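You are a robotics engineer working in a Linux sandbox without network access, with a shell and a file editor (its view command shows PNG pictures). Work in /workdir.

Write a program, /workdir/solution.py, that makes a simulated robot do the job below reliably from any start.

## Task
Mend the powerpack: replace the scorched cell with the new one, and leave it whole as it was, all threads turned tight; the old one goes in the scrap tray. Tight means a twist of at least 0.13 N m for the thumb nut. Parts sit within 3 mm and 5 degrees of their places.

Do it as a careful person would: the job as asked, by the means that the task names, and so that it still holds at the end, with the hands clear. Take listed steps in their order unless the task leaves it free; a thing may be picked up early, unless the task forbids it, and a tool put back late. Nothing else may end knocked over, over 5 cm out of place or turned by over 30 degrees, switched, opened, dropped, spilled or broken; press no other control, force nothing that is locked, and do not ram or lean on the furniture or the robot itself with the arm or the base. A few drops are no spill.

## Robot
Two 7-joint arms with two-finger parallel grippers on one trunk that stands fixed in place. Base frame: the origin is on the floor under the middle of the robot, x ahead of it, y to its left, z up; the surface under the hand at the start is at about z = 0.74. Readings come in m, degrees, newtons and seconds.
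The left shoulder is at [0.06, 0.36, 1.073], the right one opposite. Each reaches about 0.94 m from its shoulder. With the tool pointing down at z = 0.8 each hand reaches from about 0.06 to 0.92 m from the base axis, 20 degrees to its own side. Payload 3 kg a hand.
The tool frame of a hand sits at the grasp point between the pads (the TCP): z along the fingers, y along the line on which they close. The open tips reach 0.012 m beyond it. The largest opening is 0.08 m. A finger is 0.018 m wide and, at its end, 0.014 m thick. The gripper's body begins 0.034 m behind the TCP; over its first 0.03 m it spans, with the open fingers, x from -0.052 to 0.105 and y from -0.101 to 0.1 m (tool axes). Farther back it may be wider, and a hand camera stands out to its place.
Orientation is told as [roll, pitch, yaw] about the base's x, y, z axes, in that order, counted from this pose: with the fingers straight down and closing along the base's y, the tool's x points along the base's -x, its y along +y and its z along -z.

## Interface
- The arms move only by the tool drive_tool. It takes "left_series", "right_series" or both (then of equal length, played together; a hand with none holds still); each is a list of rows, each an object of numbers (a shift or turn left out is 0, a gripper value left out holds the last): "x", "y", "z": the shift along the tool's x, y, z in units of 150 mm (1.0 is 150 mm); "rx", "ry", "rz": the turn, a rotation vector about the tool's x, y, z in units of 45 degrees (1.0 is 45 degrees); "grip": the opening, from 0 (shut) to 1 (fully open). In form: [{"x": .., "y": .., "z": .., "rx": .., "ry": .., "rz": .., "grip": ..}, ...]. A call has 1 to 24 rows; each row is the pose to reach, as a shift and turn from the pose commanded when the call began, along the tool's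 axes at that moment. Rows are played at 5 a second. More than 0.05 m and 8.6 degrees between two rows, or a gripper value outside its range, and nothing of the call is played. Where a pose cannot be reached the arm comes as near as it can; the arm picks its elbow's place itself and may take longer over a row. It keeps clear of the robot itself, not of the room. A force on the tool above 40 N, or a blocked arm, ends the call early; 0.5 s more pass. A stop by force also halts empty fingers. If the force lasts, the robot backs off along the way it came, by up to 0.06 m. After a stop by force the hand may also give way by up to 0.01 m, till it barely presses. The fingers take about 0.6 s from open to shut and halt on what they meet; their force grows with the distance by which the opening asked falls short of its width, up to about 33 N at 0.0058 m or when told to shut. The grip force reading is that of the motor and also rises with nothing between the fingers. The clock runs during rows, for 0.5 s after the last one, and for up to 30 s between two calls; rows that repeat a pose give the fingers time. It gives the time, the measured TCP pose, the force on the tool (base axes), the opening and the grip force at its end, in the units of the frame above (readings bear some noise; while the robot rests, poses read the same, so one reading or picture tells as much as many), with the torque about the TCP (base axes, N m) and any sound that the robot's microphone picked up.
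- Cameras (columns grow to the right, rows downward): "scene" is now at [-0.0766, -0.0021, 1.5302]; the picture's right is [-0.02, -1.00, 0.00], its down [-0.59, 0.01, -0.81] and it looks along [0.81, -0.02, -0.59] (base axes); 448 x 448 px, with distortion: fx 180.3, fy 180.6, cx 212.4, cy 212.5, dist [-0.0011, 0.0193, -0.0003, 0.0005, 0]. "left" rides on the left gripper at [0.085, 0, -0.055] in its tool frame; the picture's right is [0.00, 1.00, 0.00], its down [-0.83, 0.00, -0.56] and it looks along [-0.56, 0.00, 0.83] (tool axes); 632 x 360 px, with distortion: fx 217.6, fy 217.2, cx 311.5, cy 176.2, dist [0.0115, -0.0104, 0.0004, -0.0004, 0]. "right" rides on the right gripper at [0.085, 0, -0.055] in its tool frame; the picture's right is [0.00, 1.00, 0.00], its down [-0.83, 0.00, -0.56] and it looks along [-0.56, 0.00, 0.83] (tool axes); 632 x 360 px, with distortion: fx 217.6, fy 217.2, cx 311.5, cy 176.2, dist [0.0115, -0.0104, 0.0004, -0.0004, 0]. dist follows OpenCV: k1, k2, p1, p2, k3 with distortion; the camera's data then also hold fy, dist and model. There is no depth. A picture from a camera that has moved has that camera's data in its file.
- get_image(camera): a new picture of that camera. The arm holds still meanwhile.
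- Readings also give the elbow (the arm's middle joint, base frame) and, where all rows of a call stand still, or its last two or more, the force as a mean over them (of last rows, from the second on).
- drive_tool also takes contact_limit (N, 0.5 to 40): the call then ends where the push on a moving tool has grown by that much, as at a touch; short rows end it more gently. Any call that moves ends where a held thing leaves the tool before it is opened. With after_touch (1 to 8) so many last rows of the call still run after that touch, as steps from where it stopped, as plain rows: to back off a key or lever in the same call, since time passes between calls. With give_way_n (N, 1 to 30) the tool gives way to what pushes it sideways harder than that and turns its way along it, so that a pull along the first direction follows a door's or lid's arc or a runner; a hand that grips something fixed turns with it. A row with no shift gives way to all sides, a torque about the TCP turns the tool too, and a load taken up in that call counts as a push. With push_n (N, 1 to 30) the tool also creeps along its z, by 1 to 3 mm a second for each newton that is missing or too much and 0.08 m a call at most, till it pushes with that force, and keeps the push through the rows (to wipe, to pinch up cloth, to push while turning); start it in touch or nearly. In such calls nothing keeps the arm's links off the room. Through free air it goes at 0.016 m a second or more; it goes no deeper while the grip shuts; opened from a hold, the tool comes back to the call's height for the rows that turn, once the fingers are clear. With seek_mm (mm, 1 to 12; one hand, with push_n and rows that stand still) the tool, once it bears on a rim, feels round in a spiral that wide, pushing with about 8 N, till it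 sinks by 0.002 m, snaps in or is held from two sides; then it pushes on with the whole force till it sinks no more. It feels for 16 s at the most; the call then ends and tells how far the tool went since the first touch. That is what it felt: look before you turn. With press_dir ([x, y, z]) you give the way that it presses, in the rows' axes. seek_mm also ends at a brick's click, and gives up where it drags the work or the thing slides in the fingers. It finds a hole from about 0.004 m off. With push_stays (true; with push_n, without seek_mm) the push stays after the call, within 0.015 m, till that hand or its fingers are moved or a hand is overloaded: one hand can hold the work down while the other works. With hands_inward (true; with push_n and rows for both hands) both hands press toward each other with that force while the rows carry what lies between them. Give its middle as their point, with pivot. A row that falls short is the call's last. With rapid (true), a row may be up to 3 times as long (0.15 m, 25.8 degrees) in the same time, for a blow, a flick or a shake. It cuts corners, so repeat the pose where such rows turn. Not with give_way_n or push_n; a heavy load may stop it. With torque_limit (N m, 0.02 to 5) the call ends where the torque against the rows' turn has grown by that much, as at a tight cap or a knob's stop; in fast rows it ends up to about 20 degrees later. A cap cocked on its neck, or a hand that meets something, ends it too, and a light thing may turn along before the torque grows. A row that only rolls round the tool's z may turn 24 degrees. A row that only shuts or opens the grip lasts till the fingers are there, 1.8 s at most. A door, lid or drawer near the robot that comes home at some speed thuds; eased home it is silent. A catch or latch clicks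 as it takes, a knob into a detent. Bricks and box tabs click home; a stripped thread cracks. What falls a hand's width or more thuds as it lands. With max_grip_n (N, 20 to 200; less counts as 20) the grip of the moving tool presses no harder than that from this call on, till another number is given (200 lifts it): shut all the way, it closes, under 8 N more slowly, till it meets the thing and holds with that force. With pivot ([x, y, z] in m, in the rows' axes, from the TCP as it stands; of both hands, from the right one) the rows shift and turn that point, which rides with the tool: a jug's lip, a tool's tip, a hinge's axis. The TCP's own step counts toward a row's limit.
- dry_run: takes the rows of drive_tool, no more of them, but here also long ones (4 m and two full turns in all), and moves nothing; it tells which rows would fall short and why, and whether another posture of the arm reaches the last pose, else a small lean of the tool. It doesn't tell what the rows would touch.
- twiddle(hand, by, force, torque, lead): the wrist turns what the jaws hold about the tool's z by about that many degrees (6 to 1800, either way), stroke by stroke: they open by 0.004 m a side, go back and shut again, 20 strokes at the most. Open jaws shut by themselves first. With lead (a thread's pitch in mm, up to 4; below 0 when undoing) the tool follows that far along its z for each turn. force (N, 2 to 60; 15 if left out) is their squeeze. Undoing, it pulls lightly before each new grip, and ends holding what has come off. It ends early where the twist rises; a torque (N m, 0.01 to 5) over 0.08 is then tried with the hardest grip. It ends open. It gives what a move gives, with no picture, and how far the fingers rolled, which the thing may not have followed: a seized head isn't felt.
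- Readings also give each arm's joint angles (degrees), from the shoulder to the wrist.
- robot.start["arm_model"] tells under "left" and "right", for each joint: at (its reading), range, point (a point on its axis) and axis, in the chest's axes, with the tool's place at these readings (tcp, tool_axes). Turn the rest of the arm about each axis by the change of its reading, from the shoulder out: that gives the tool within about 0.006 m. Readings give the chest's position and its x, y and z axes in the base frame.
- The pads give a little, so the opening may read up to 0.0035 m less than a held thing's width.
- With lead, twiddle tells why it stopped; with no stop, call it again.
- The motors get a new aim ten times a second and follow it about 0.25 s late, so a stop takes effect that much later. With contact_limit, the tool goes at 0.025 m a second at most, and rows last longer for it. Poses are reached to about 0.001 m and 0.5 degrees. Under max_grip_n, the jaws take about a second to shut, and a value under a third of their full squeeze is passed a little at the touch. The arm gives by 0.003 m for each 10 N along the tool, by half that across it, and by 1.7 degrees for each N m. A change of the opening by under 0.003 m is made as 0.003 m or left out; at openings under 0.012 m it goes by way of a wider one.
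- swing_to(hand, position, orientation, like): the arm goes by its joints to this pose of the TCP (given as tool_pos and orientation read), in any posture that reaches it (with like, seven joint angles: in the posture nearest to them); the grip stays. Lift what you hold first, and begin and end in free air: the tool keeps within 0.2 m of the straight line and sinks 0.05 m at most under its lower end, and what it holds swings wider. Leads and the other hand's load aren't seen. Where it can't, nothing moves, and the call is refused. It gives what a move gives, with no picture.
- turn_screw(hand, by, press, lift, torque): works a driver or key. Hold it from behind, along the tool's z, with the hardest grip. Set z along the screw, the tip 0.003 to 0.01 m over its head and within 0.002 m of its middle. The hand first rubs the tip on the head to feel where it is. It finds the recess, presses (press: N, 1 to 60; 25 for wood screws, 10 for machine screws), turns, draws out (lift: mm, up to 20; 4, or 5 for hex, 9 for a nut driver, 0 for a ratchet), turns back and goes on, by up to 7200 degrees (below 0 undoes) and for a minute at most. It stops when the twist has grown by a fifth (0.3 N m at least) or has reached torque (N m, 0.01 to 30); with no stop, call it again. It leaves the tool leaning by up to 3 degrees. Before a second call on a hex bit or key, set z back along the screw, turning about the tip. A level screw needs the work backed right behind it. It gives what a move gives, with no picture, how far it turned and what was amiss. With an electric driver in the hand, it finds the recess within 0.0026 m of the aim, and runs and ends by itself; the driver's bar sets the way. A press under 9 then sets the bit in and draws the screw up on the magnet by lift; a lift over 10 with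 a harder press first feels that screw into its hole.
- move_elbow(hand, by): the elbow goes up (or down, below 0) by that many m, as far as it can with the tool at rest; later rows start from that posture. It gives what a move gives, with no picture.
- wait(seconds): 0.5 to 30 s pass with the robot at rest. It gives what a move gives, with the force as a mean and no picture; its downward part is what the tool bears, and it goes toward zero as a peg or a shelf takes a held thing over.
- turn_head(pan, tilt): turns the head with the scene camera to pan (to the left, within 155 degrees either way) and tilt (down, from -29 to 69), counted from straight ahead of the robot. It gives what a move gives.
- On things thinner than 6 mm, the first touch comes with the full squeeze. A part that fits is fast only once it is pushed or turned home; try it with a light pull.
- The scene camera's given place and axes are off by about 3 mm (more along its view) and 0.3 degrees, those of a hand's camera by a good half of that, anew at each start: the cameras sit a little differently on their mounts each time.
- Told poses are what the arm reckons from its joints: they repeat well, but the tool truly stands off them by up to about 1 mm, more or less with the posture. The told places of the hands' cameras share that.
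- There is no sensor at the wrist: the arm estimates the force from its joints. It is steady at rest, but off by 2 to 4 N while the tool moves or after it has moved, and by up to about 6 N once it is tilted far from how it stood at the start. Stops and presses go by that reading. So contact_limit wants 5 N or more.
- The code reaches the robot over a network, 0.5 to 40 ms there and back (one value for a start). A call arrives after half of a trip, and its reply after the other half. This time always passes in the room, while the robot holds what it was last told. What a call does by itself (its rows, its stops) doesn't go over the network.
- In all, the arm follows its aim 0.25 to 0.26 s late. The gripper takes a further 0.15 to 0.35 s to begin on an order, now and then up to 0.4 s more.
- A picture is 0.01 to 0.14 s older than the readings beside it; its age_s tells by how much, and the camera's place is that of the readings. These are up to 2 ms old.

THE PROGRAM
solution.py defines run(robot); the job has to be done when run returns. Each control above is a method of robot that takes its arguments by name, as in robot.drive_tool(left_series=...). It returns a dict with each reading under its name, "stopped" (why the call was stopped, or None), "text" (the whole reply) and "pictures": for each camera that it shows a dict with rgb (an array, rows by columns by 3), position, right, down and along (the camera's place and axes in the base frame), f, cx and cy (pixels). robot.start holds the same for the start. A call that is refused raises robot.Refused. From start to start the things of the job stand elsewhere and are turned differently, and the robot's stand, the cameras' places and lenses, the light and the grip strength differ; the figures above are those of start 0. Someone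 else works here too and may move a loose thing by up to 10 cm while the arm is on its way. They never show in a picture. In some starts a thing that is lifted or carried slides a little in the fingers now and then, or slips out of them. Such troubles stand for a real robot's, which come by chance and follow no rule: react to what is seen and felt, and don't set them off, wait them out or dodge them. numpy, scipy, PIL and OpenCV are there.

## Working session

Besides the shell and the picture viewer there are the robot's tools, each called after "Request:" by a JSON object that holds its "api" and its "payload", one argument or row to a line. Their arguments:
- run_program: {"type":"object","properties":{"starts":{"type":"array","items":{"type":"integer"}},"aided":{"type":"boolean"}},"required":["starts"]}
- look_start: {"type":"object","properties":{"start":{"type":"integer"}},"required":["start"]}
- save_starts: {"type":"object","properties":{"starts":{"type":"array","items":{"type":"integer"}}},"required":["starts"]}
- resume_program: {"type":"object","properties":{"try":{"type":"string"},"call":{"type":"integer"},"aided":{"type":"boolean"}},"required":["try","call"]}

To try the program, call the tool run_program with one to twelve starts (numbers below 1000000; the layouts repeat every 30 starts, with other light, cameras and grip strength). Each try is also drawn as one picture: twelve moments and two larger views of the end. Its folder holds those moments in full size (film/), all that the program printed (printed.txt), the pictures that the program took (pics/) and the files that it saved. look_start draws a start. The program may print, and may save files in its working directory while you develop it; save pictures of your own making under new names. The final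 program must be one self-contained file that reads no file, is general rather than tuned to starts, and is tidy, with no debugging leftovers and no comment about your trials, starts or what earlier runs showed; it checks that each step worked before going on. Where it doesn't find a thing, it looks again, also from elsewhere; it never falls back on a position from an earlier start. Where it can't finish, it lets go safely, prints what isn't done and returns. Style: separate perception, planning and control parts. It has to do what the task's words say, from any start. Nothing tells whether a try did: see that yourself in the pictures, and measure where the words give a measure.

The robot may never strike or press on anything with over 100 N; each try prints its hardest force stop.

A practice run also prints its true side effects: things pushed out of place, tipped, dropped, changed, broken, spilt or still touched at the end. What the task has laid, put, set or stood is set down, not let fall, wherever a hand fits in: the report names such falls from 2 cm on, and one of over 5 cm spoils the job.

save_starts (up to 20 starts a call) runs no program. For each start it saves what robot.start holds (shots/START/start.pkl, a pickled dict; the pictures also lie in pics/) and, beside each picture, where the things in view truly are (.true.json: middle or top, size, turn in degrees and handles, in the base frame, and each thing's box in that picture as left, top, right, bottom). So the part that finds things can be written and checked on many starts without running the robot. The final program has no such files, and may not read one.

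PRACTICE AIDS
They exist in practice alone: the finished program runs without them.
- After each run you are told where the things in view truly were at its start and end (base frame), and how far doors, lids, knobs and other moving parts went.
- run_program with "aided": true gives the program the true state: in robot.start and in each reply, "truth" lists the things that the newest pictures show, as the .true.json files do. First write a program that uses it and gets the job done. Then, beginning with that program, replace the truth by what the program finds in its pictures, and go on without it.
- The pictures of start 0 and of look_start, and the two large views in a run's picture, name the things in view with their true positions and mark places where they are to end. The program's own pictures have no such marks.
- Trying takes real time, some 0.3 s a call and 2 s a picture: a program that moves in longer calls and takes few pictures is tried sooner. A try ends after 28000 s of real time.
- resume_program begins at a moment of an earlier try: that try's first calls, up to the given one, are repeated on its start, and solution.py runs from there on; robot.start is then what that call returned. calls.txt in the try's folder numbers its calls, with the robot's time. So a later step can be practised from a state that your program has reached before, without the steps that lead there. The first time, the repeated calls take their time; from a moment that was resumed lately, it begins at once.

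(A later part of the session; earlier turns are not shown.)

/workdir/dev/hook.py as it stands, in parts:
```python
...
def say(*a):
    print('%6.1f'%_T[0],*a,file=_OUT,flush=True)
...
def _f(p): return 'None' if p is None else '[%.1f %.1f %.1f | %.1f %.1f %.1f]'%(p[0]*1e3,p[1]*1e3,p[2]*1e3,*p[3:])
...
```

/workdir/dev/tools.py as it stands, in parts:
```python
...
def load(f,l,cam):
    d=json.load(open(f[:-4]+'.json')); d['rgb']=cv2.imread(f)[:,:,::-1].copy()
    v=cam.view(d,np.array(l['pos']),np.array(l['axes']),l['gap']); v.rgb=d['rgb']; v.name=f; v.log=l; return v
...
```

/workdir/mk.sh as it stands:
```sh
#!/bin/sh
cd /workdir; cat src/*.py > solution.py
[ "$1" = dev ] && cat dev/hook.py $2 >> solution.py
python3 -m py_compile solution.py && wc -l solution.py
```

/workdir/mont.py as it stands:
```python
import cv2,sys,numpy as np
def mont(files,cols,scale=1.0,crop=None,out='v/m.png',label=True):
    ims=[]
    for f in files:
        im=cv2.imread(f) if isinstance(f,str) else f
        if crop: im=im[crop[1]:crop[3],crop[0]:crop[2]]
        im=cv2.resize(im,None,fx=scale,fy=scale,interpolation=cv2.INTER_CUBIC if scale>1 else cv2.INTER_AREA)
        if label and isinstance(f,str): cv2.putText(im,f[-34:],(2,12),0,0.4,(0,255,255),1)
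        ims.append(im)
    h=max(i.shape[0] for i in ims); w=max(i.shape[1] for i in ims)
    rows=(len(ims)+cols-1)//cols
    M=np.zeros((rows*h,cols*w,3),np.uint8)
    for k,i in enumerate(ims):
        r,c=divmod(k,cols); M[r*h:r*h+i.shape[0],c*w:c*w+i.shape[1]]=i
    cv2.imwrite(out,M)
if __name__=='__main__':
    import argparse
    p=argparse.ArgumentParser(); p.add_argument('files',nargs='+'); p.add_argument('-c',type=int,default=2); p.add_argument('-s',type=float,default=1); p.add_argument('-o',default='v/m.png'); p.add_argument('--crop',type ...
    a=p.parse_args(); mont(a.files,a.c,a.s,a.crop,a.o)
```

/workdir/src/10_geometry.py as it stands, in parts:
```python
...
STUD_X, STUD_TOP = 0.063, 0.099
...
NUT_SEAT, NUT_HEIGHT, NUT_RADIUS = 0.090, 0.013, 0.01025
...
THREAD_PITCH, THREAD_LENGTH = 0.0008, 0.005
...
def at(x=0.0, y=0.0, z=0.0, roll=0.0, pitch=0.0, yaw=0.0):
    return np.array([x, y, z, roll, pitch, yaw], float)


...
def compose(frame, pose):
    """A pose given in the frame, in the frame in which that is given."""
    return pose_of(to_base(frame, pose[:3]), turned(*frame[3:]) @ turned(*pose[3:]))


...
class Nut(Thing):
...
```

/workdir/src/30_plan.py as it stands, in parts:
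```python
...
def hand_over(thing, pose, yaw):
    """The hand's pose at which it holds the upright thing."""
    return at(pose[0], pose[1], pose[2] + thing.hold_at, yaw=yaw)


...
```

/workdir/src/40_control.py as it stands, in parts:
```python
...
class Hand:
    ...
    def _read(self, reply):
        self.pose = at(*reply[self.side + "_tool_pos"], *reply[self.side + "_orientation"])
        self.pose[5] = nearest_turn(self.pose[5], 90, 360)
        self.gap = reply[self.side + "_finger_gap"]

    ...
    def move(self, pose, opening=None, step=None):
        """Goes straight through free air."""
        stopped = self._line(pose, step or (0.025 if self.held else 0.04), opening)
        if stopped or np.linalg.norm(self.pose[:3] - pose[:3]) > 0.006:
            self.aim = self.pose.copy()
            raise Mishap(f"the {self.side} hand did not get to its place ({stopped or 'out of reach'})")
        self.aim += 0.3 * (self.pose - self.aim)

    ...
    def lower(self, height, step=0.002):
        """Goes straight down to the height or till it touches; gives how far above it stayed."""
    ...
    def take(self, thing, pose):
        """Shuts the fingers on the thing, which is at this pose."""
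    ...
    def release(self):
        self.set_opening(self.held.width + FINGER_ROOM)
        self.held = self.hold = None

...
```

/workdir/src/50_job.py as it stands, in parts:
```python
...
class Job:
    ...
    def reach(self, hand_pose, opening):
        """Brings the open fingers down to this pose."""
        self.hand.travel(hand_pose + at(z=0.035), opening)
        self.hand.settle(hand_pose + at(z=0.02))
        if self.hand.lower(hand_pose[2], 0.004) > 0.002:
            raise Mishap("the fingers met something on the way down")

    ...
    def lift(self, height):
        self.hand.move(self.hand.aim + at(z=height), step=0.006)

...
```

```bash
cd /workdir && cut -c1-220 runs/021_start3/trace.txt; echo; cut -c1-220 runs/021_start1/trace.txt
```

```text
   0.0 #0 insist find the powerpack, the new cell and the tray  
  20.1   #14 pack [512.5 55.9 740.0 | 0.0 0.0 90.0] True {0: False, 1: False, 2: False, 3: False} {-1: -0.1, 1: -0.1} true [0.513, 0.055, 0.79] yaw -90.0 tilt 0
  33.2   mount [-0.0 0.4 -0.4 | -0.2 -0.0 -0.1] seat [0.0 0.0 66.0 | 0.0 -0.0 0.0]
  41.2   #30 pack [512.2 55.8 740.0 | 0.0 0.0 90.0] True {0: False, 1: False, 2: False, 3: False} {-1: 0.2, 1: 0.3} true [0.513, 0.055, 0.79] yaw -90.0 tilt 0
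  41.2 #30 insist take a thumb nut off  
  49.3   #36 lower left -0.2 [511.3 -6.8 843.5 | 0.0 -0.1 0.1]
  50.2     open 0 [511.3 -6.8 843.6 | 0.0 -0.1 0.1] 0.0303 ([0.513, 0.055, 0.79], -90.0, 0) ([0.513, -0.008, 0.836], -90.0, 0)
  53.2     turned 0 [512.1 -7.0 843.9 | 0.0 0.0 180.1] 0.0201 ([0.512, 0.055, 0.79], -91.0, 0) ([0.511, -0.008, 0.837], 90.0, 0)
  57.2     open 1 [512.1 -7.1 843.8 | -0.2 0.2 -0.1] 0.0299 ([0.512, 0.055, 0.79], -91.0, 0) ([0.511, -0.008, 0.837], 90.0, 0)
  60.2     turned 1 [512.6 -8.5 844.4 | 0.0 0.1 180.0] 0.0201 ([0.512, 0.054, 0.79], -88.0, 0) ([0.515, -0.009, 0.837], -90.0, 0)
  63.9     open 2 [511.9 -7.2 844.2 | 0.1 0.2 -0.3] 0.0299 ([0.512, 0.054, 0.79], -88.0, 0) ([0.514, -0.009, 0.837], -90.0, 0)
  66.9     turned 2 [512.1 -6.5 845.2 | 0.0 -0.2 179.9] 0.0201 ([0.51, 0.056, 0.79], -90.0, 0) ([0.51, -0.007, 0.838], 91.0, 0)
  73.8     turned 3 [513.1 -8.3 845.9 | 0.1 0.1 180.2] 0.0201 ([0.512, 0.054, 0.79], -87.0, 0) ([0.516, -0.009, 0.838], -89.0, 0)
  80.7     turned 4 [511.8 -7.1 846.0 | 0.0 0.0 179.9] 0.0201 ([0.509, 0.055, 0.79], -90.0, 0) ([0.509, -0.008, 0.838], 91.0, 0)
  87.8     turned 5 [512.6 -8.0 846.5 | 0.1 -0.1 180.2] 0.0201 ([0.512, 0.054, 0.79], -85.0, 0) ([0.517, -0.009, 0.839], -89.0, 0)
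  94.7     turned 6 [511.8 -6.7 846.8 | 0.0 0.0 180.2] 0.0201 ([0.505, 0.056, 0.79], -88.0, 0) ([0.507, -0.007, 0.839], 90.0, 0)
 101.6     turned 7 [513.1 -8.5 847.1 | 0.1 -0.1 180.3] 0.0201 ([0.509, 0.053, 0.79], -82.0, 0) ([0.518, -0.009, 0.839], -115.0, 0)
 108.5     turned 8 [512.3 -7.0 847.8 | -0.1 0.0 180.0] 0.0201 ([0.502, 0.055, 0.79], -85.0, 0) ([0.507, -0.007, 0.84], 65.0, 0)
 115.2     turned 9 [512.8 -8.5 848.3 | 0.1 0.4 180.0] 0.0197 ([0.507, 0.053, 0.79], -79.0, 0) ([0.519, -0.009, 0.84], -133.0, 0)
 122.1     turned 10 [512.2 -6.7 848.0 | 0.0 0.1 179.9] 0.0197 ([0.499, 0.055, 0.79], -83.0, 0) ([0.507, -0.007, 0.841], 41.0, 0)
 129.1     turned 11 [513.3 -8.6 849.1 | 0.1 0.3 179.8] 0.0194 ([0.503, 0.051, 0.79], -75.0, 0) ([0.52, -0.009, 0.841], -166.0, 0)
 136.2     turned 12 [511.8 -6.5 849.2 | -0.3 0.3 180.1] 0.0201 ([0.498, 0.056, 0.79], -83.0, 0) ([0.506, -0.007, 0.841], -5.0, 0)
 143.1     turned 13 [512.1 -8.3 849.1 | 0.1 0.2 180.1] 0.0194 ([0.513, -0.071, 0.79], 84.0, 0) ([0.519, -0.009, 0.841], 103.0, 0)
 149.8     turned 14 [511.4 -5.7 849.4 | 0.1 0.3 180.2] 0.0197 ([0.512, -0.069, 0.79], 96.0, 0) ([0.506, -0.006, 0.842], -96.0, 0)
 156.7     turned 15 [512.2 -7.5 849.0 | -0.1 0.1 179.8] 0.0194 ([0.531, 0.054, 0.79], -99.0, 0) ([0.521, -0.008, 0.841], 9.0, 0)
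 159.7     end [512.6 -7.2 848.6 | 0.0 0.1 0.0] 0.0306 ([0.532, 0.052, 0.79], -102.0, 0) ([0.52, -0.009, 0.841], -28.0, 0)
 161.1   #105 take 0.0201 [-0.6 0.0 -13.6 | 0.0 -0.1 0.0]
 162.5 #106 park thumb nut
 162.5 #106 set_down [372.0 56.0 740.0 | 0.0 0.0 90.0]
 168.3   #110 hold [2.9 -0.1 -12.6 | 0.0 11.5 0.0] 0.62 centre [372.6  61.1 777.1] true [0.373, 0.063, 0.775] yaw 70.0 tilt 18
 174.5   #114 STOP drive_tool stopped in row 6 (right hand): the force on the tool changed by as much as was asked; the commanded pose now lies on the row's line, as far along as t [0.3717, 0.0515, 0.7544] [0.9, 0.1, 1.8
 175.7   #115 STOP drive_tool stopped in row 3 (right hand): the force on the tool changed by as much as was asked; the commanded pose now lies on the row's line, as far along as t [0.3719, 0.0516, 0.7544] [1.1, 0.1, 2.4
 175.7   #115 lower left 4.2 [371.9 51.6 754.4 | 0.0 -11.6 90.1]
 184.5 #121 search powerpack
 235.5 end

   0.0 #0 insist find the powerpack, the new cell and the tray  
  19.8   #14 pack [562.4 -44.3 740.0 | 0.0 0.0 89.7] True {0: False, 1: False, 2: False, 3: False} {-1: 1.2, 1: 0.5} true [0.563, -0.045, 0.79] yaw -90.0 tilt 0
  32.9   mount [0.0 0.3 1.0 | -0.1 -0.0 0.3] seat [0.0 0.0 66.0 | 0.0 -0.0 -0.0]
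  40.6   #30 pack [562.7 -44.7 740.0 | 0.0 0.0 90.2] True {0: False, 1: False, 2: False, 3: False} {-1: 0.8, 1: 0.5} true [0.563, -0.045, 0.79] yaw -90.0 tilt 0
  40.6 #30 insist take a thumb nut off  
  48.1   #36 lower left 0.2 [562.7 -107.5 844.5 | 0.0 0.0 0.1]
  49.0     open 0 [562.7 -107.6 844.4 | 0.0 0.1 0.1] 0.031 ([0.563, -0.045, 0.79], -90.0, 0) ([0.563, -0.108, 0.836], -90.0, 0)
  52.0     turned 0 [562.8 -107.6 845.0 | 0.0 0.2 180.0] 0.0201 ([0.563, -0.045, 0.79], -90.0, 0) ([0.563, -0.108, 0.837], 90.0, 0)
  56.0     open 1 [563.2 -107.6 844.4 | -0.1 0.0 0.0] 0.0301 ([0.563, -0.045, 0.79], -90.0, 0) ([0.562, -0.108, 0.837], 90.0, 0)
  59.0     turned 1 [562.7 -107.9 844.8 | -0.1 0.2 179.8] 0.0201 ([0.563, -0.045, 0.79], -90.0, 0) ([0.564, -0.108, 0.837], -90.0, 0)
  62.7     open 2 [563.2 -107.4 844.9 | 0.1 -0.1 0.0] 0.0301 ([0.563, -0.045, 0.79], -90.0, 0) ([0.564, -0.108, 0.837], -90.0, 0)
  65.7     turned 2 [562.6 -107.9 845.4 | 0.1 0.3 180.1] 0.0201 ([0.563, -0.045, 0.79], -90.0, 0) ([0.562, -0.108, 0.837], 90.0, 0)
  72.7     turned 3 [562.9 -108.4 845.6 | -0.2 0.3 180.0] 0.0201 ([0.563, -0.045, 0.79], -89.0, 0) ([0.564, -0.108, 0.838], -90.0, 0)
  79.6     turned 4 [562.8 -107.6 845.9 | -0.1 0.0 180.0] 0.0201 ([0.562, -0.044, 0.79], -90.0, 0) ([0.562, -0.107, 0.838], 90.0, 0)
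  86.5     turned 5 [562.5 -108.2 846.8 | 0.0 0.3 179.8] 0.0201 ([0.563, -0.045, 0.79], -89.0, 0) ([0.564, -0.108, 0.839], -90.0, 0)
  93.3     turned 6 [562.2 -107.2 848.1 | 0.0 0.3 180.0] 0.0198 ([0.562, -0.044, 0.79], -90.0, 0) ([0.562, -0.107, 0.839], 90.0, 0)
 100.1     turned 7 [563.2 -108.5 847.9 | 0.0 0.2 179.9] 0.0201 ([0.563, -0.046, 0.79], -89.0, 0) ([0.565, -0.109, 0.839], -90.0, 0)
 107.0     turned 8 [562.5 -107.5 848.1 | 0.0 0.1 180.0] 0.0201 ([0.561, -0.044, 0.79], -90.0, 0) ([0.561, -0.107, 0.84], 90.0, 0)
 113.7     turned 9 [563.0 -109.0 848.5 | 0.1 0.1 179.9] 0.0201 ([0.563, -0.046, 0.79], -88.0, 0) ([0.565, -0.109, 0.84], -90.0, 0)
 120.3     turned 10 [562.5 -106.3 849.6 | 0.0 0.2 180.4] 0.0198 ([0.56, -0.043, 0.79], -90.0, 0) ([0.56, -0.106, 0.841], 91.0, 0)
 127.0     turned 11 [563.2 -109.2 849.1 | 0.1 0.1 180.1] 0.0201 ([0.561, -0.046, 0.79], -86.0, 0) ([0.566, -0.109, 0.841], -89.0, 0)
 134.3     turned 12 [562.5 -107.2 848.6 | -0.1 -0.4 180.0] 0.0201 ([0.559, -0.044, 0.79], -90.0, 0) ([0.559, -0.107, 0.841], 91.0, 0)
 141.0     turned 13 [563.2 -108.8 848.7 | -0.1 0.0 180.2] 0.0201 ([0.559, -0.047, 0.79], -83.0, 0) ([0.567, -0.109, 0.841], -88.0, 0)
 147.7     turned 14 [562.4 -107.2 848.5 | -0.1 0.1 180.5] 0.0201 ([0.554, -0.044, 0.79], -87.0, 0) ([0.558, -0.107, 0.841], 91.0, 0)
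 150.5     end [562.6 -107.7 848.7 | 0.1 -0.2 0.1] 0.0301 ([0.554, -0.044, 0.79], -87.0, 0) ([0.558, -0.107, 0.841], 71.0, 0)
 151.7   #101 take 0.0195 [0.3 0.0 -13.8 | 0.0 0.0 0.0]
 153.0 #102 park thumb nut
 153.0 #102 set_down [424.0 -48.0 740.0 | 0.0 0.0 90.0]
 158.6   #106 hold [-3.1 -0.0 -14.4 | 0.0 -4.3 0.0] 0.84 centre [424.  -51.8 775.9] true [0.424, -0.053, 0.776] yaw 162.0 tilt 1
 161.5   #108 STOP drive_tool stopped in row 6 (right hand): the force on the tool changed by as much as was asked; the commanded pose now lies on the row's line, as far along as t [0.4242, -0.0435, 0.7546] [-0.6, -0.2, 
 161.5   #108 lower left 2.0 [424.2 -43.5 754.6 | 0.1 4.2 90.2]
 170.4   #114 pack [552.9 -47.2 740.0 | 0.0 0.0 93.8] True {0: False, 1: False, 2: False, 3: False} {1: 0.5} true [0.554, -0.047, 0.79] yaw -86.0 tilt 0
 170.4 #114 insist take a thumb nut off  
 176.9   #119 lower left 0.1 [548.9 15.6 844.1 | 0.1 -0.1 0.0]
 177.8     open 0 [548.9 15.5 844.2 | 0.1 -0.1 0.0] 0.0301 ([0.554, -0.047, 0.79], -86.0, 0) ([0.55, 0.016, 0.836], -86.0, 0)
 180.8     turned 0 [548.7 15.8 844.9 | 0.1 -0.2 180.2] 0.0198 ([0.553, -0.047, 0.79], -85.0, 0) ([0.548, 0.016, 0.837], 94.0, 0)
 184.5     open 1 [549.1 15.1 844.5 | 0.2 0.3 0.0] 0.031 ([0.553, -0.047, 0.79], -85.0, 0) ([0.548, 0.016, 0.837], 94.0, 0)
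 187.5     turned 1 [549.2 14.8 845.0 | 0.1 -0.2 179.9] 0.0198 ([0.555, -0.048, 0.79], -86.0, 0) ([0.551, 0.015, 0.837], -86.0, 0)
 191.5     open 2 [548.6 15.6 845.3 | 0.1 0.4 -0.1] 0.031 ([0.554, -0.048, 0.79], -86.0, 0) ([0.55, 0.015, 0.837], -86.0, 0)
 194.5     turned 2 [548.5 16.6 845.9 | 0.1 0.0 180.1] 0.0198 ([0.555, -0.046, 0.79], -83.0, 0) ([0.547, 0.017, 0.838], 95.0, 0)
 201.1     turned 3 [548.7 15.1 846.9 | 0.1 -0.1 179.8] 0.0198 ([0.557, -0.048, 0.79], -84.0, 1) ([0.551, 0.015, 0.838], -85.0, 1)
 208.2     turned 4 [549.0 15.6 846.6 | 0.2 0.0 180.1] 0.0198 ([0.556, -0.047, 0.79], -83.0, 0) ([0.549, 0.016, 0.839], 96.0, 0)
 214.9     turned 5 [548.8 15.8 846.9 | 0.1 0.3 180.1] 0.0198 ([0.556, -0.047, 0.79], -84.0, 0) ([0.55, 0.016, 0.839], -84.0, 0)
 221.6     turned 6 [549.3 16.2 847.2 | -0.1 0.1 180.1] 0.0198 ([0.556, -0.046, 0.79], -83.0, 0) ([0.549, 0.016, 0.839], 96.0, 0)
 228.3     turned 7 [549.3 15.7 847.7 | -0.1 0.3 180.2] 0.0198 ([0.557, -0.047, 0.79], -83.0, 0) ([0.55, 0.016, 0.84], -84.0, 0)
 235.2     turned 8 [549.1 16.4 847.7 | 0.0 0.1 179.9] 0.0198 ([0.557, -0.046, 0.79], -82.0, 0) ([0.549, 0.016, 0.84], 96.0, 0)
 242.4     turned 9 [548.6 15.8 848.5 | 0.1 0.2 180.0] 0.0198 ([0.557, -0.047, 0.79], -82.0, 0) ([0.549, 0.016, 0.84], -84.0, 0)
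 249.3     turned 10 [548.6 15.8 848.6 | 0.0 0.2 180.0] 0.0198 ([0.557, -0.047, 0.79], -82.0, 0) ([0.548, 0.016, 0.841], 96.0, 0)
 256.2     turned 11 [548.7 16.0 849.1 | 0.0 0.4 180.2] 0.0198 ([0.558, -0.046, 0.79], -82.0, 0) ([0.549, 0.016, 0.841], -83.0, 0)
 262.9     turned 12 [549.1 15.7 848.7 | 0.0 0.2 180.1] 0.0198 ([0.558, -0.046, 0.79], -82.0, 0) ([0.549, 0.016, 0.841], 97.0, 0)
 269.7     turned 13 [549.1 15.5 849.1 | 0.1 0.0 180.1] 0.0198 ([0.558, -0.046, 0.79], -82.0, 0) ([0.549, 0.016, 0.841], -82.0, 0)
 276.6     turned 14 [548.8 15.7 848.5 | 0.0 0.1 180.1] 0.0198 ([0.558, -0.047, 0.79], -82.0, 0) ([0.549, 0.016, 0.841], 99.0, 0)
 279.4     end [549.2 15.4 848.8 | 0.0 -0.3 -0.1] 0.0307 ([0.558, -0.047, 0.79], -82.0, 0) ([0.549, 0.016, 0.841], 99.0, 0)
 280.6   #184 take 0.0198 [-0.5 0.0 -13.8 | 0.0 -0.0 0.0]
 281.9 #185 park thumb nut
 281.9 #185 set_down [368.0 -56.0 740.0 | 0.0 0.0 150.0]
 285.3   #187 STOP drive_tool stopped in row 10 (right hand): the held thing left the tool; the commanded pose is now the measured one [0.4664, -0.0174, 0.879] [-1.1, -0.2, -0.8]
 285.3   #187 ['heard: thud']
 285.3 #187 let_go
 291.8   #193 pack [557.4 -46.5 740.0 | 0.0 0.0 98.0] True {0: False, 1: False, 2: False, 3: False} {} true [0.558, -0.047, 0.79] yaw -82.0 tilt 0
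 293.3   #195 pack [557.5 -46.5 740.0 | 0.0 0.0 97.7] True {0: False, 1: False, 2: False, 3: False} {} true [0.558, -0.047, 0.79] yaw -82.0 tilt 0
 293.3 #195 let_go
 298.8 end
```

View /workdir/runs/021_start3/film.png

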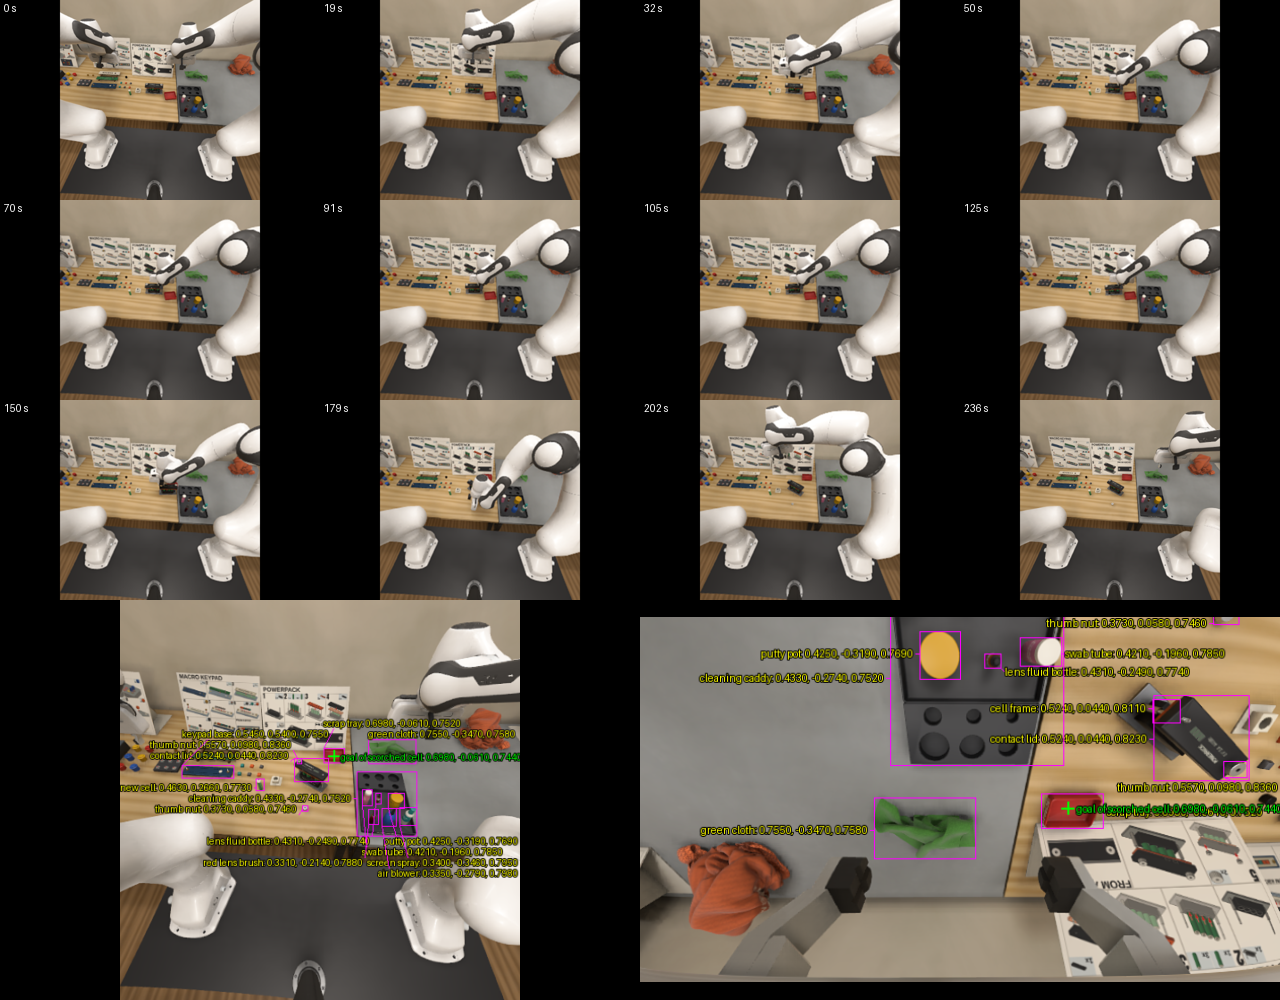

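```bash
cd /workdir && for r in 005 006 007 011 012; do echo == $r; grep -n twiddle runs/${r}_start1/solution.py | cut -c1-220; grep -i -E "rolled|stroke|came|hold" runs/${r}_start1/printed.txt | cut -c1-260 | head -12; done; ls runs/021_start1/pics | tail -8; python3 -c "
import pickle
s=pickle.load(open('shots/1/start.pkl','rb'))
for j in s['arm_model']['right']['joints'] if 'joints' in s['arm_model']['right'] else s['arm_model']['right'].items(): print(j)
"
```

```text
== 005
== 006
51:        r=a.read(robot.twiddle(hand='right',by=-360,force=30,lead=-1.0)); print(r['text']); a.st()
fingers rolled: -360.0
strokes: 4
fingers rolled: -360.0
strokes: 4
fingers rolled: -360.0
strokes: 4
fingers rolled: -360.0
strokes: 4
== 007
== 011
85:        r=a.read(robot.twiddle(hand='right',by=360,force=20,torque=T,lead=0.8)); a.st('tw'); extra(r); a.pic();  tr(a.lastpic,'thumb nut','contact lid')
    ['fingers rolled: 199.0', 'strokes: 3', 'stopped: the twist at the wrist rose to the torque asked for']
    ['fingers rolled: 341.0', 'strokes: 6', 'stopped: the twist at the wrist rose to the torque asked for']
== 012
214_right.json
214_right.png
216_right.json
216_right.png
227_right.json
227_right.png
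229_right.json
229_right.png
('at', [5.9, -15.11, 5.37, 140.5, 1.7, 54.57, 10.05])
('range', [[-164.0, 164.0], [-99.0, 99.0], [-164.0, 164.0], [6.0, 174.0], [-164.0, 164.0], [-33.0, 179.0], [-209.0, 119.0]])
('point', [[0.06, -0.36, 0.0], [0.06, -0.36, 0.0], [-0.0219, -0.3685, 0.3051], [0.0562, -0.3526, 0.3265], [0.4108, -0.287, 0.171], [0.4108, -0.287, 0.171], [0.4974, -0.2716, 0.0639]])
('axis', [[0.0, 0.0, 1.0], [-0.1028, 0.9947, 0.0], [-0.2592, -0.0268, 0.9654], [-0.1922, 0.9811, -0.0244], [0.8021, 0.1427, -0.5799], [-0.1753, 0.9845, -0.0002], [-0.0003, -0.0003, -1.0]])
('slides', [False, False, False, False, False, False, False])
('tcp', [0.4974, -0.2717, -0.0361])
('tool_axes', [[-1.0, -0.0008, 0.0003], [-0.0008, 1.0, -0.0003], [-0.0003, -0.0003, -1.0]])
```

```bash
cd /workdir && f=$(ls runs/021_start1/pics/*_right.png | tail -2); python3 mont.py $f -c 2 -s 3 --crop 200 20 460 200 -o v/a.png
```

```text
(no output)
```

View /workdir/v/a.png

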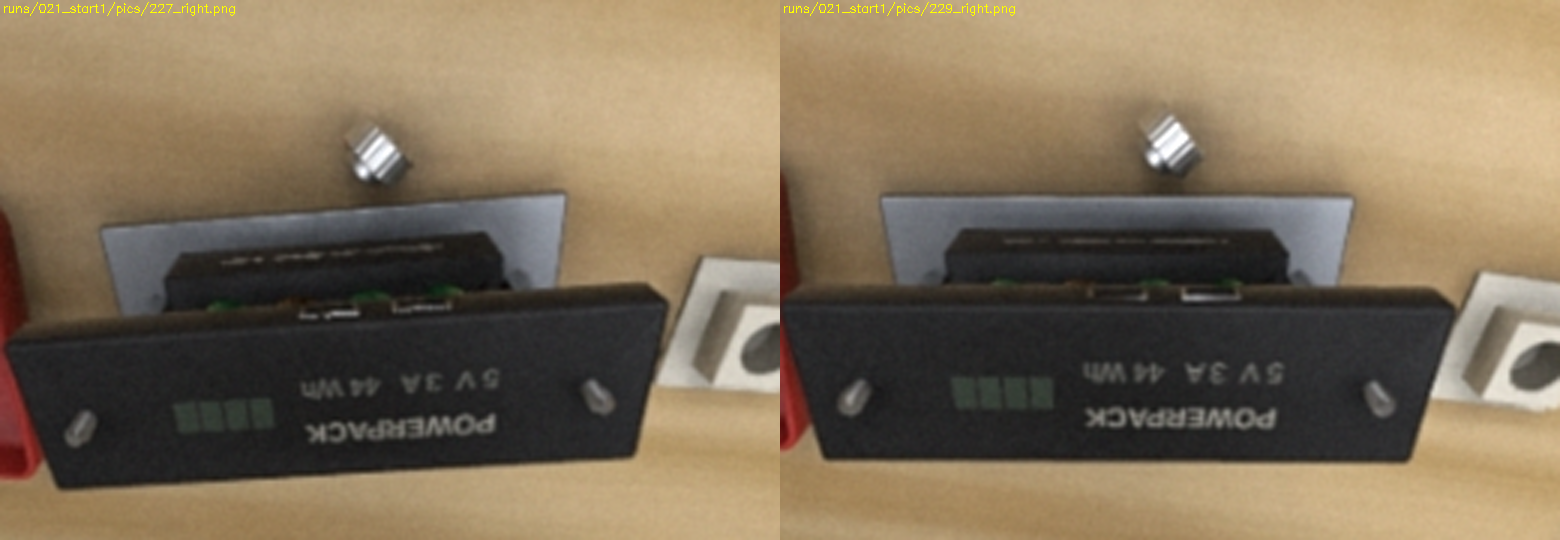

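```bash
cd /workdir && cat > dev/x2.py <<'EOF'

def _tr(hand,tag):
    hand.robot.get_image(camera=hand.side); t=hand.robot.truth
    b=[x for x in t if x['name']=='powerpack base']; n=[x for x in t if x['name']=='thumb nut']
    n=min(n,key=lambda x:np.hypot(x['centre'][0]-hand.pose[0],x['centre'][1]-hand.pose[1])) if n else None
    say('   ',tag,_f(hand.pose),hand.gap,b and (b[0]['centre'],b[0]['yaw'],b[0]['tilt']),n and (n['centre'],n['yaw'],n['tilt']))
def _tw(hand,**k):
    r=hand.robot.twiddle(hand='right',**k); hand._read(r); hand.aim=hand.pose.copy()
    say('   ',k,[l for l in r['text'].split('\n') if not l.startswith(('left_','right_','chest','head','t:'))]); _tr(hand,'tw'); return r
def remove_nut(self,end):
    hand=self.hand; nut=self.nuts[end]
    seat = compose(self.pack.pose, at(end * STUD_X, 0.0, NUT_SEAT))
    self.reach(hand_over(Nut, seat, 90), Nut.width+0.01)
    for k in range(3):
        r=_tw(hand,by=-1080,force=30,lead=-0.8)
        if r['stopped']: break
    hand.take(nut, compose(self.pack.pose, at(end * STUD_X, 0.0, NUT_SEAT + THREAD_LENGTH)))
    self.lift(0.012); _tr(hand,'lifted')
    # and on again
    hand.move(hand.aim+at(z=-0.004)); hand.lower(0.8465); _tr(hand,'seated'); hand.release()
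    hand.move(hand_over(Nut, seat+at(z=0.005), 90),Nut.width+0.01)
    for k in range(3):
        r=_tw(hand,by=1440,force=30,lead=0.8,torque=0.12)
        if r['stopped']: break
    for T in (0.16,0.19,0.19,0.21,0.23,0.25):
        for k in range(4):
            r=_tw(hand,by=20,force=30,lead=0.8,torque=T)
            if r['stopped'] or T>0.2: break
Job.remove_nut=remove_nut
Job.insist=lambda s,what,step,done:(step(),True)[1]
_steps=Job.steps
Job.steps=lambda s:_steps(s)[:2]
EOF
./mk.sh dev dev/x2.py
```

```text
1262 solution.py
```

Request:
{"api": "run_program", "payload": {
  "starts": [3,5,8,12],
  "aided": true
}}

```text
start 3: the program ran to its end; ended at 490 s after 71 calls; force stops 0; side effects: none; picture: runs/022_start3/film.png
truly, at the start (base frame, m): cell frame middle [0.513, 0.055, 0.81], turned -90.0 degrees; contact lid middle [0.513, 0.055, 0.822], turned -90.0 degrees; new cell middle [0.463, 0.266, 0.773], turned 59.0 degrees; thumb nut middle [0.513, 0.118, 0.836], turned -90.0 degrees; thumb nut middle [0.513, -0.008, 0.836], turned -90.0 degrees; scrap tray top [0.468, -0.091, 0.744], turned 11.0 degrees; swab tube middle [0.42, -0.194, 0.785], turned -90.0 degrees; teal keycap middle [0.543, 0.388, 0.745], turned -83.0 degrees; scrap tray middle [0.468, -0.091, 0.752], turned 11.0 degrees; grey keycap middle [0.543, 0.34, 0.745], turned -90.0 degrees; teal keycap middle [0.596, 0.388, 0.745], turned -83.0 degrees; orange keycap middle [0.596, 0.34, 0.745], turned -97.0 degrees; orange keycap middle [0.543, 0.292, 0.745], turned -90.0 degrees; lens fluid bottle middle [0.43, -0.247, 0.774], turned -90.0 degrees; grey keycap middle [0.596, 0.292, 0.745], turned -97.0 degrees; cleaning caddy middle [0.433, -0.272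, 0.752], turned -90.0 degrees
truly, at the end (base frame, m): cell frame middle [0.506, 0.043, 0.81], turned -96.0 degrees; contact lid middle [0.506, 0.043, 0.822], turned -96.0 degrees; battery cell middle [0.51, 0.077, 0.781], turned -96.0 degrees; battery cell middle [0.507, 0.055, 0.781], turned -96.0 degrees; new cell middle [0.463, 0.266, 0.773], turned 59.0 degrees; battery cell middle [0.503, 0.01, 0.781], turned -96.0 degrees; thumb nut middle [0.513, 0.106, 0.836], turned -96.0 degrees; thumb nut middle [0.499, -0.019, 0.836], turned -53.0 degrees; scrap tray top [0.468, -0.091, 0.744], turned 11.0 degrees; screen spray middle [0.34, -0.344, 0.795], turned -90.0 degrees; putty pot middle [0.425, -0.317, 0.769], turned -90.0 degrees; air blower middle [0.335, -0.277, 0.798], turned -90.0 degrees; keypad base middle [0.545, 0.54, 0.755], turned -90.0 degrees; lens fluid bottle middle [0.43, -0.247, 0.774], turned -90.0 degrees; red lens brush middle [0.33, -0.212, 0.788], turned -90.0 degrees; cleaning caddy middle [0.433, -0.272, 0.752], turned -90.0 degrees
The powerpack is mended.

start 5: the program ran to its end; ended at 465 s after 66 calls; force stops 0; side effects: none; picture: runs/022_start5/film.png
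truly, at the start (base frame, m): cell frame middle [0.563, 0.055, 0.81], turned -90.0 degrees; contact lid middle [0.563, 0.055, 0.822], turned -90.0 degrees; battery cell middle [0.563, 0.089, 0.781], turned -90.0 degrees; battery cell middle [0.563, 0.066, 0.781], turned -90.0 degrees; new cell middle [0.466, -0.009, 0.773], turned 30.0 degrees; battery cell middle [0.563, 0.021, 0.781], turned -90.0 degrees; thumb nut middle [0.563, 0.118, 0.836], turned -90.0 degrees; thumb nut middle [0.563, -0.008, 0.836], turned -90.0 degrees; scorched cell middle [0.563, 0.044, 0.781], turned -90.0 degrees; scrap tray top [0.597, -0.095, 0.744], turned 168.0 degrees; swab tube middle [0.47, -0.194, 0.785], turned -90.0 degrees; lens fluid bottle middle [0.48, -0.247, 0.774], turned -90.0 degrees; red lens brush middle [0.38, -0.212, 0.788], turned -90.0 degrees; putty pot middle [0.475, -0.317, 0.769], turned -90.0 degrees; cleaning caddy middle [0.483, -0.272, 0.752], turned -90.0 degrees; air blower middle [0.385, -0.277, 0.798], turned -90.0 degrees
truly, at the end (base frame, m): cell frame middle [0.582, 0.042, 0.81], turned -113.0 degrees; contact lid middle [0.582, 0.042, 0.822], turned -113.0 degrees; battery cell middle [0.595, 0.073, 0.781], turned -112.0 degrees; battery cell middle [0.586, 0.053, 0.781], turned -113.0 degrees; new cell middle [0.466, -0.009, 0.773], turned 30.0 degrees; battery cell middle [0.568, 0.011, 0.781], turned -113.0 degrees; thumb nut middle [0.606, 0.1, 0.836], turned -113.0 degrees; thumb nut middle [0.556, -0.015, 0.836], turned -68.0 degrees; scorched cell middle [0.577, 0.032, 0.781], turned -113.0 degrees; scrap tray top [0.597, -0.096, 0.744], turned 168.0 degrees; screen spray middle [0.39, -0.344, 0.795], turned -90.0 degrees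; air blower middle [0.385, -0.277, 0.798], turned -90.0 degrees; putty pot middle [0.475, -0.317, 0.769], turned -90.0 degrees; red lens brush middle [0.38, -0.212, 0.788], turned -90.0 degrees; keypad base middle [0.595, 0.54, 0.755], turned -90.0 degrees; lens fluid bottle middle [0.48, -0.247, 0.774], turned -90.0 degrees
The powerpack is mended.

start 8: the program ran to its end; ended at 488 s after 71 calls; force stops 0; side effects: none; picture: runs/022_start8/film.png
truly, at the start (base frame, m): contact lid middle [0.563, 0.055, 0.822], turned -90.0 degrees; battery cell middle [0.563, 0.089, 0.781], turned -90.0 degrees; battery cell middle [0.563, 0.066, 0.781], turned -90.0 degrees; new cell middle [0.62, 0.14, 0.773], turned -51.0 degrees; battery cell middle [0.563, 0.021, 0.781], turned -90.0 degrees; thumb nut middle [0.563, 0.118, 0.836], turned -90.0 degrees; thumb nut middle [0.563, -0.008, 0.836], turned -90.0 degrees; scorched cell middle [0.563, 0.044, 0.781], turned -90.0 degrees; scrap tray top [0.593, -0.102, 0.744], turned 178.0 degrees; swab tube middle [0.47, -0.194, 0.785], turned -90.0 degrees; scrap tray middle [0.593, -0.102, 0.752], turned 178.0 degrees; lens fluid bottle middle [0.48, -0.247, 0.774], turned -90.0 degrees; cleaning caddy middle [0.483, -0.272, 0.752], turned -90.0 degrees; powerpack base middle [0.563, 0.055, 0.79], turned -90.0 degrees; red lens brush middle [0.38, -0.212, 0.788], turned -90.0 degrees; cell stand middle [0.563, 0.205, 0.751], turned -90.0 degrees
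truly, at the end (base frame, m): cell frame middle [0.562, 0.049, 0.81], turned -95.0 degrees; contact lid middle [0.562, 0.049, 0.822], turned -95.0 degrees; battery cell middle [0.564, 0.082, 0.781], turned -94.0 degrees; battery cell middle [0.562, 0.06, 0.781], turned -94.0 degrees; new cell middle [0.62, 0.14, 0.773], turned -51.0 degrees; battery cell middle [0.559, 0.015, 0.781], turned -94.0 degrees; thumb nut middle [0.567, 0.111, 0.836], turned -95.0 degrees; thumb nut middle [0.556, -0.014, 0.836], turned -45.0 degrees; scorched cell middle [0.561, 0.037, 0.781], turned -94.0 degrees; scrap tray top [0.593, -0.102, 0.744], turned 178.0 degrees; screen spray middle [0.39, -0.344, 0.795], turned -90.0 degrees; air blower middle [0.385, -0.277, 0.798], turned -90.0 degrees; putty pot middle [0.475, -0.317, 0.769], turned -90.0 degrees; red lens brush middle [0.38, -0.212, 0.788], turned -90.0 degrees; keypad base middle [0.595, 0.54, 0.755], turned -90.0 degrees; lens fluid bottle middle [0.48, -0.247, 0.774], turned -90.0 degrees
The powerpack is mended.

start 12: the program ran to its end; ended at 483 s after 70 calls; force stops 0; side effects: none; picture: runs/022_start12/film.png
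truly, at the start (base frame, m): cell frame middle [0.563, -0.045, 0.81], turned -90.0 degrees; contact lid middle [0.563, -0.045, 0.822], turned -90.0 degrees; battery cell middle [0.563, -0.011, 0.781], turned -90.0 degrees; battery cell middle [0.563, -0.034, 0.781], turned -90.0 degrees; new cell middle [0.555, 0.188, 0.773], turned 158.0 degrees; battery cell middle [0.563, -0.079, 0.781], turned -90.0 degrees; thumb nut middle [0.563, 0.018, 0.836], turned -90.0 degrees; thumb nut middle [0.563, -0.108, 0.836], turned -90.0 degrees; scorched cell middle [0.563, -0.056, 0.781], turned -90.0 degrees; scrap tray top [0.656, -0.09, 0.744], turned -8.0 degrees; swab tube middle [0.47, -0.294, 0.785], turned -90.0 degrees; red lens brush middle [0.38, -0.312, 0.788], turned -90.0 degrees; lens fluid bottle middle [0.48, -0.347, 0.774], turned -90.0 degrees; air blower middle [0.385, -0.377, 0.798], turned -90.0 degrees; cleaning caddy middle [0.483, -0.372, 0.752], turned -90.0 degrees; putty pot middle [0.475, -0.417, 0.769], turned -90.0 degrees
truly, at the end (base frame, m): cell frame middle [0.567, -0.053, 0.81], turned -104.0 degrees; contact lid middle [0.567, -0.053, 0.822], turned -104.0 degrees; new cell middle [0.555, 0.188, 0.773], turned 158.0 degrees; battery cell middle [0.559, -0.086, 0.781], turned -104.0 degrees; thumb nut middle [0.583, 0.008, 0.836], turned -104.0 degrees; thumb nut middle [0.551, -0.114, 0.836], turned -68.0 degrees; scrap tray top [0.656, -0.09, 0.744], turned -8.0 degrees; screen spray middle [0.39, -0.444, 0.795], turned -90.0 degrees; air blower middle [0.385, -0.377, 0.798], turned -90.0 degrees; putty pot middle [0.475, -0.417, 0.769], turned -90.0 degrees; red lens brush middle [0.38, -0.312, 0.788], turned -90.0 degrees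; lens fluid bottle middle [0.48, -0.347, 0.774], turned -90.0 degrees; swab tube middle [0.47, -0.294, 0.785], turned -90.0 degrees; cleaning caddy middle [0.483, -0.372, 0.752], turned -90.0 degrees
The powerpack is mended.
```

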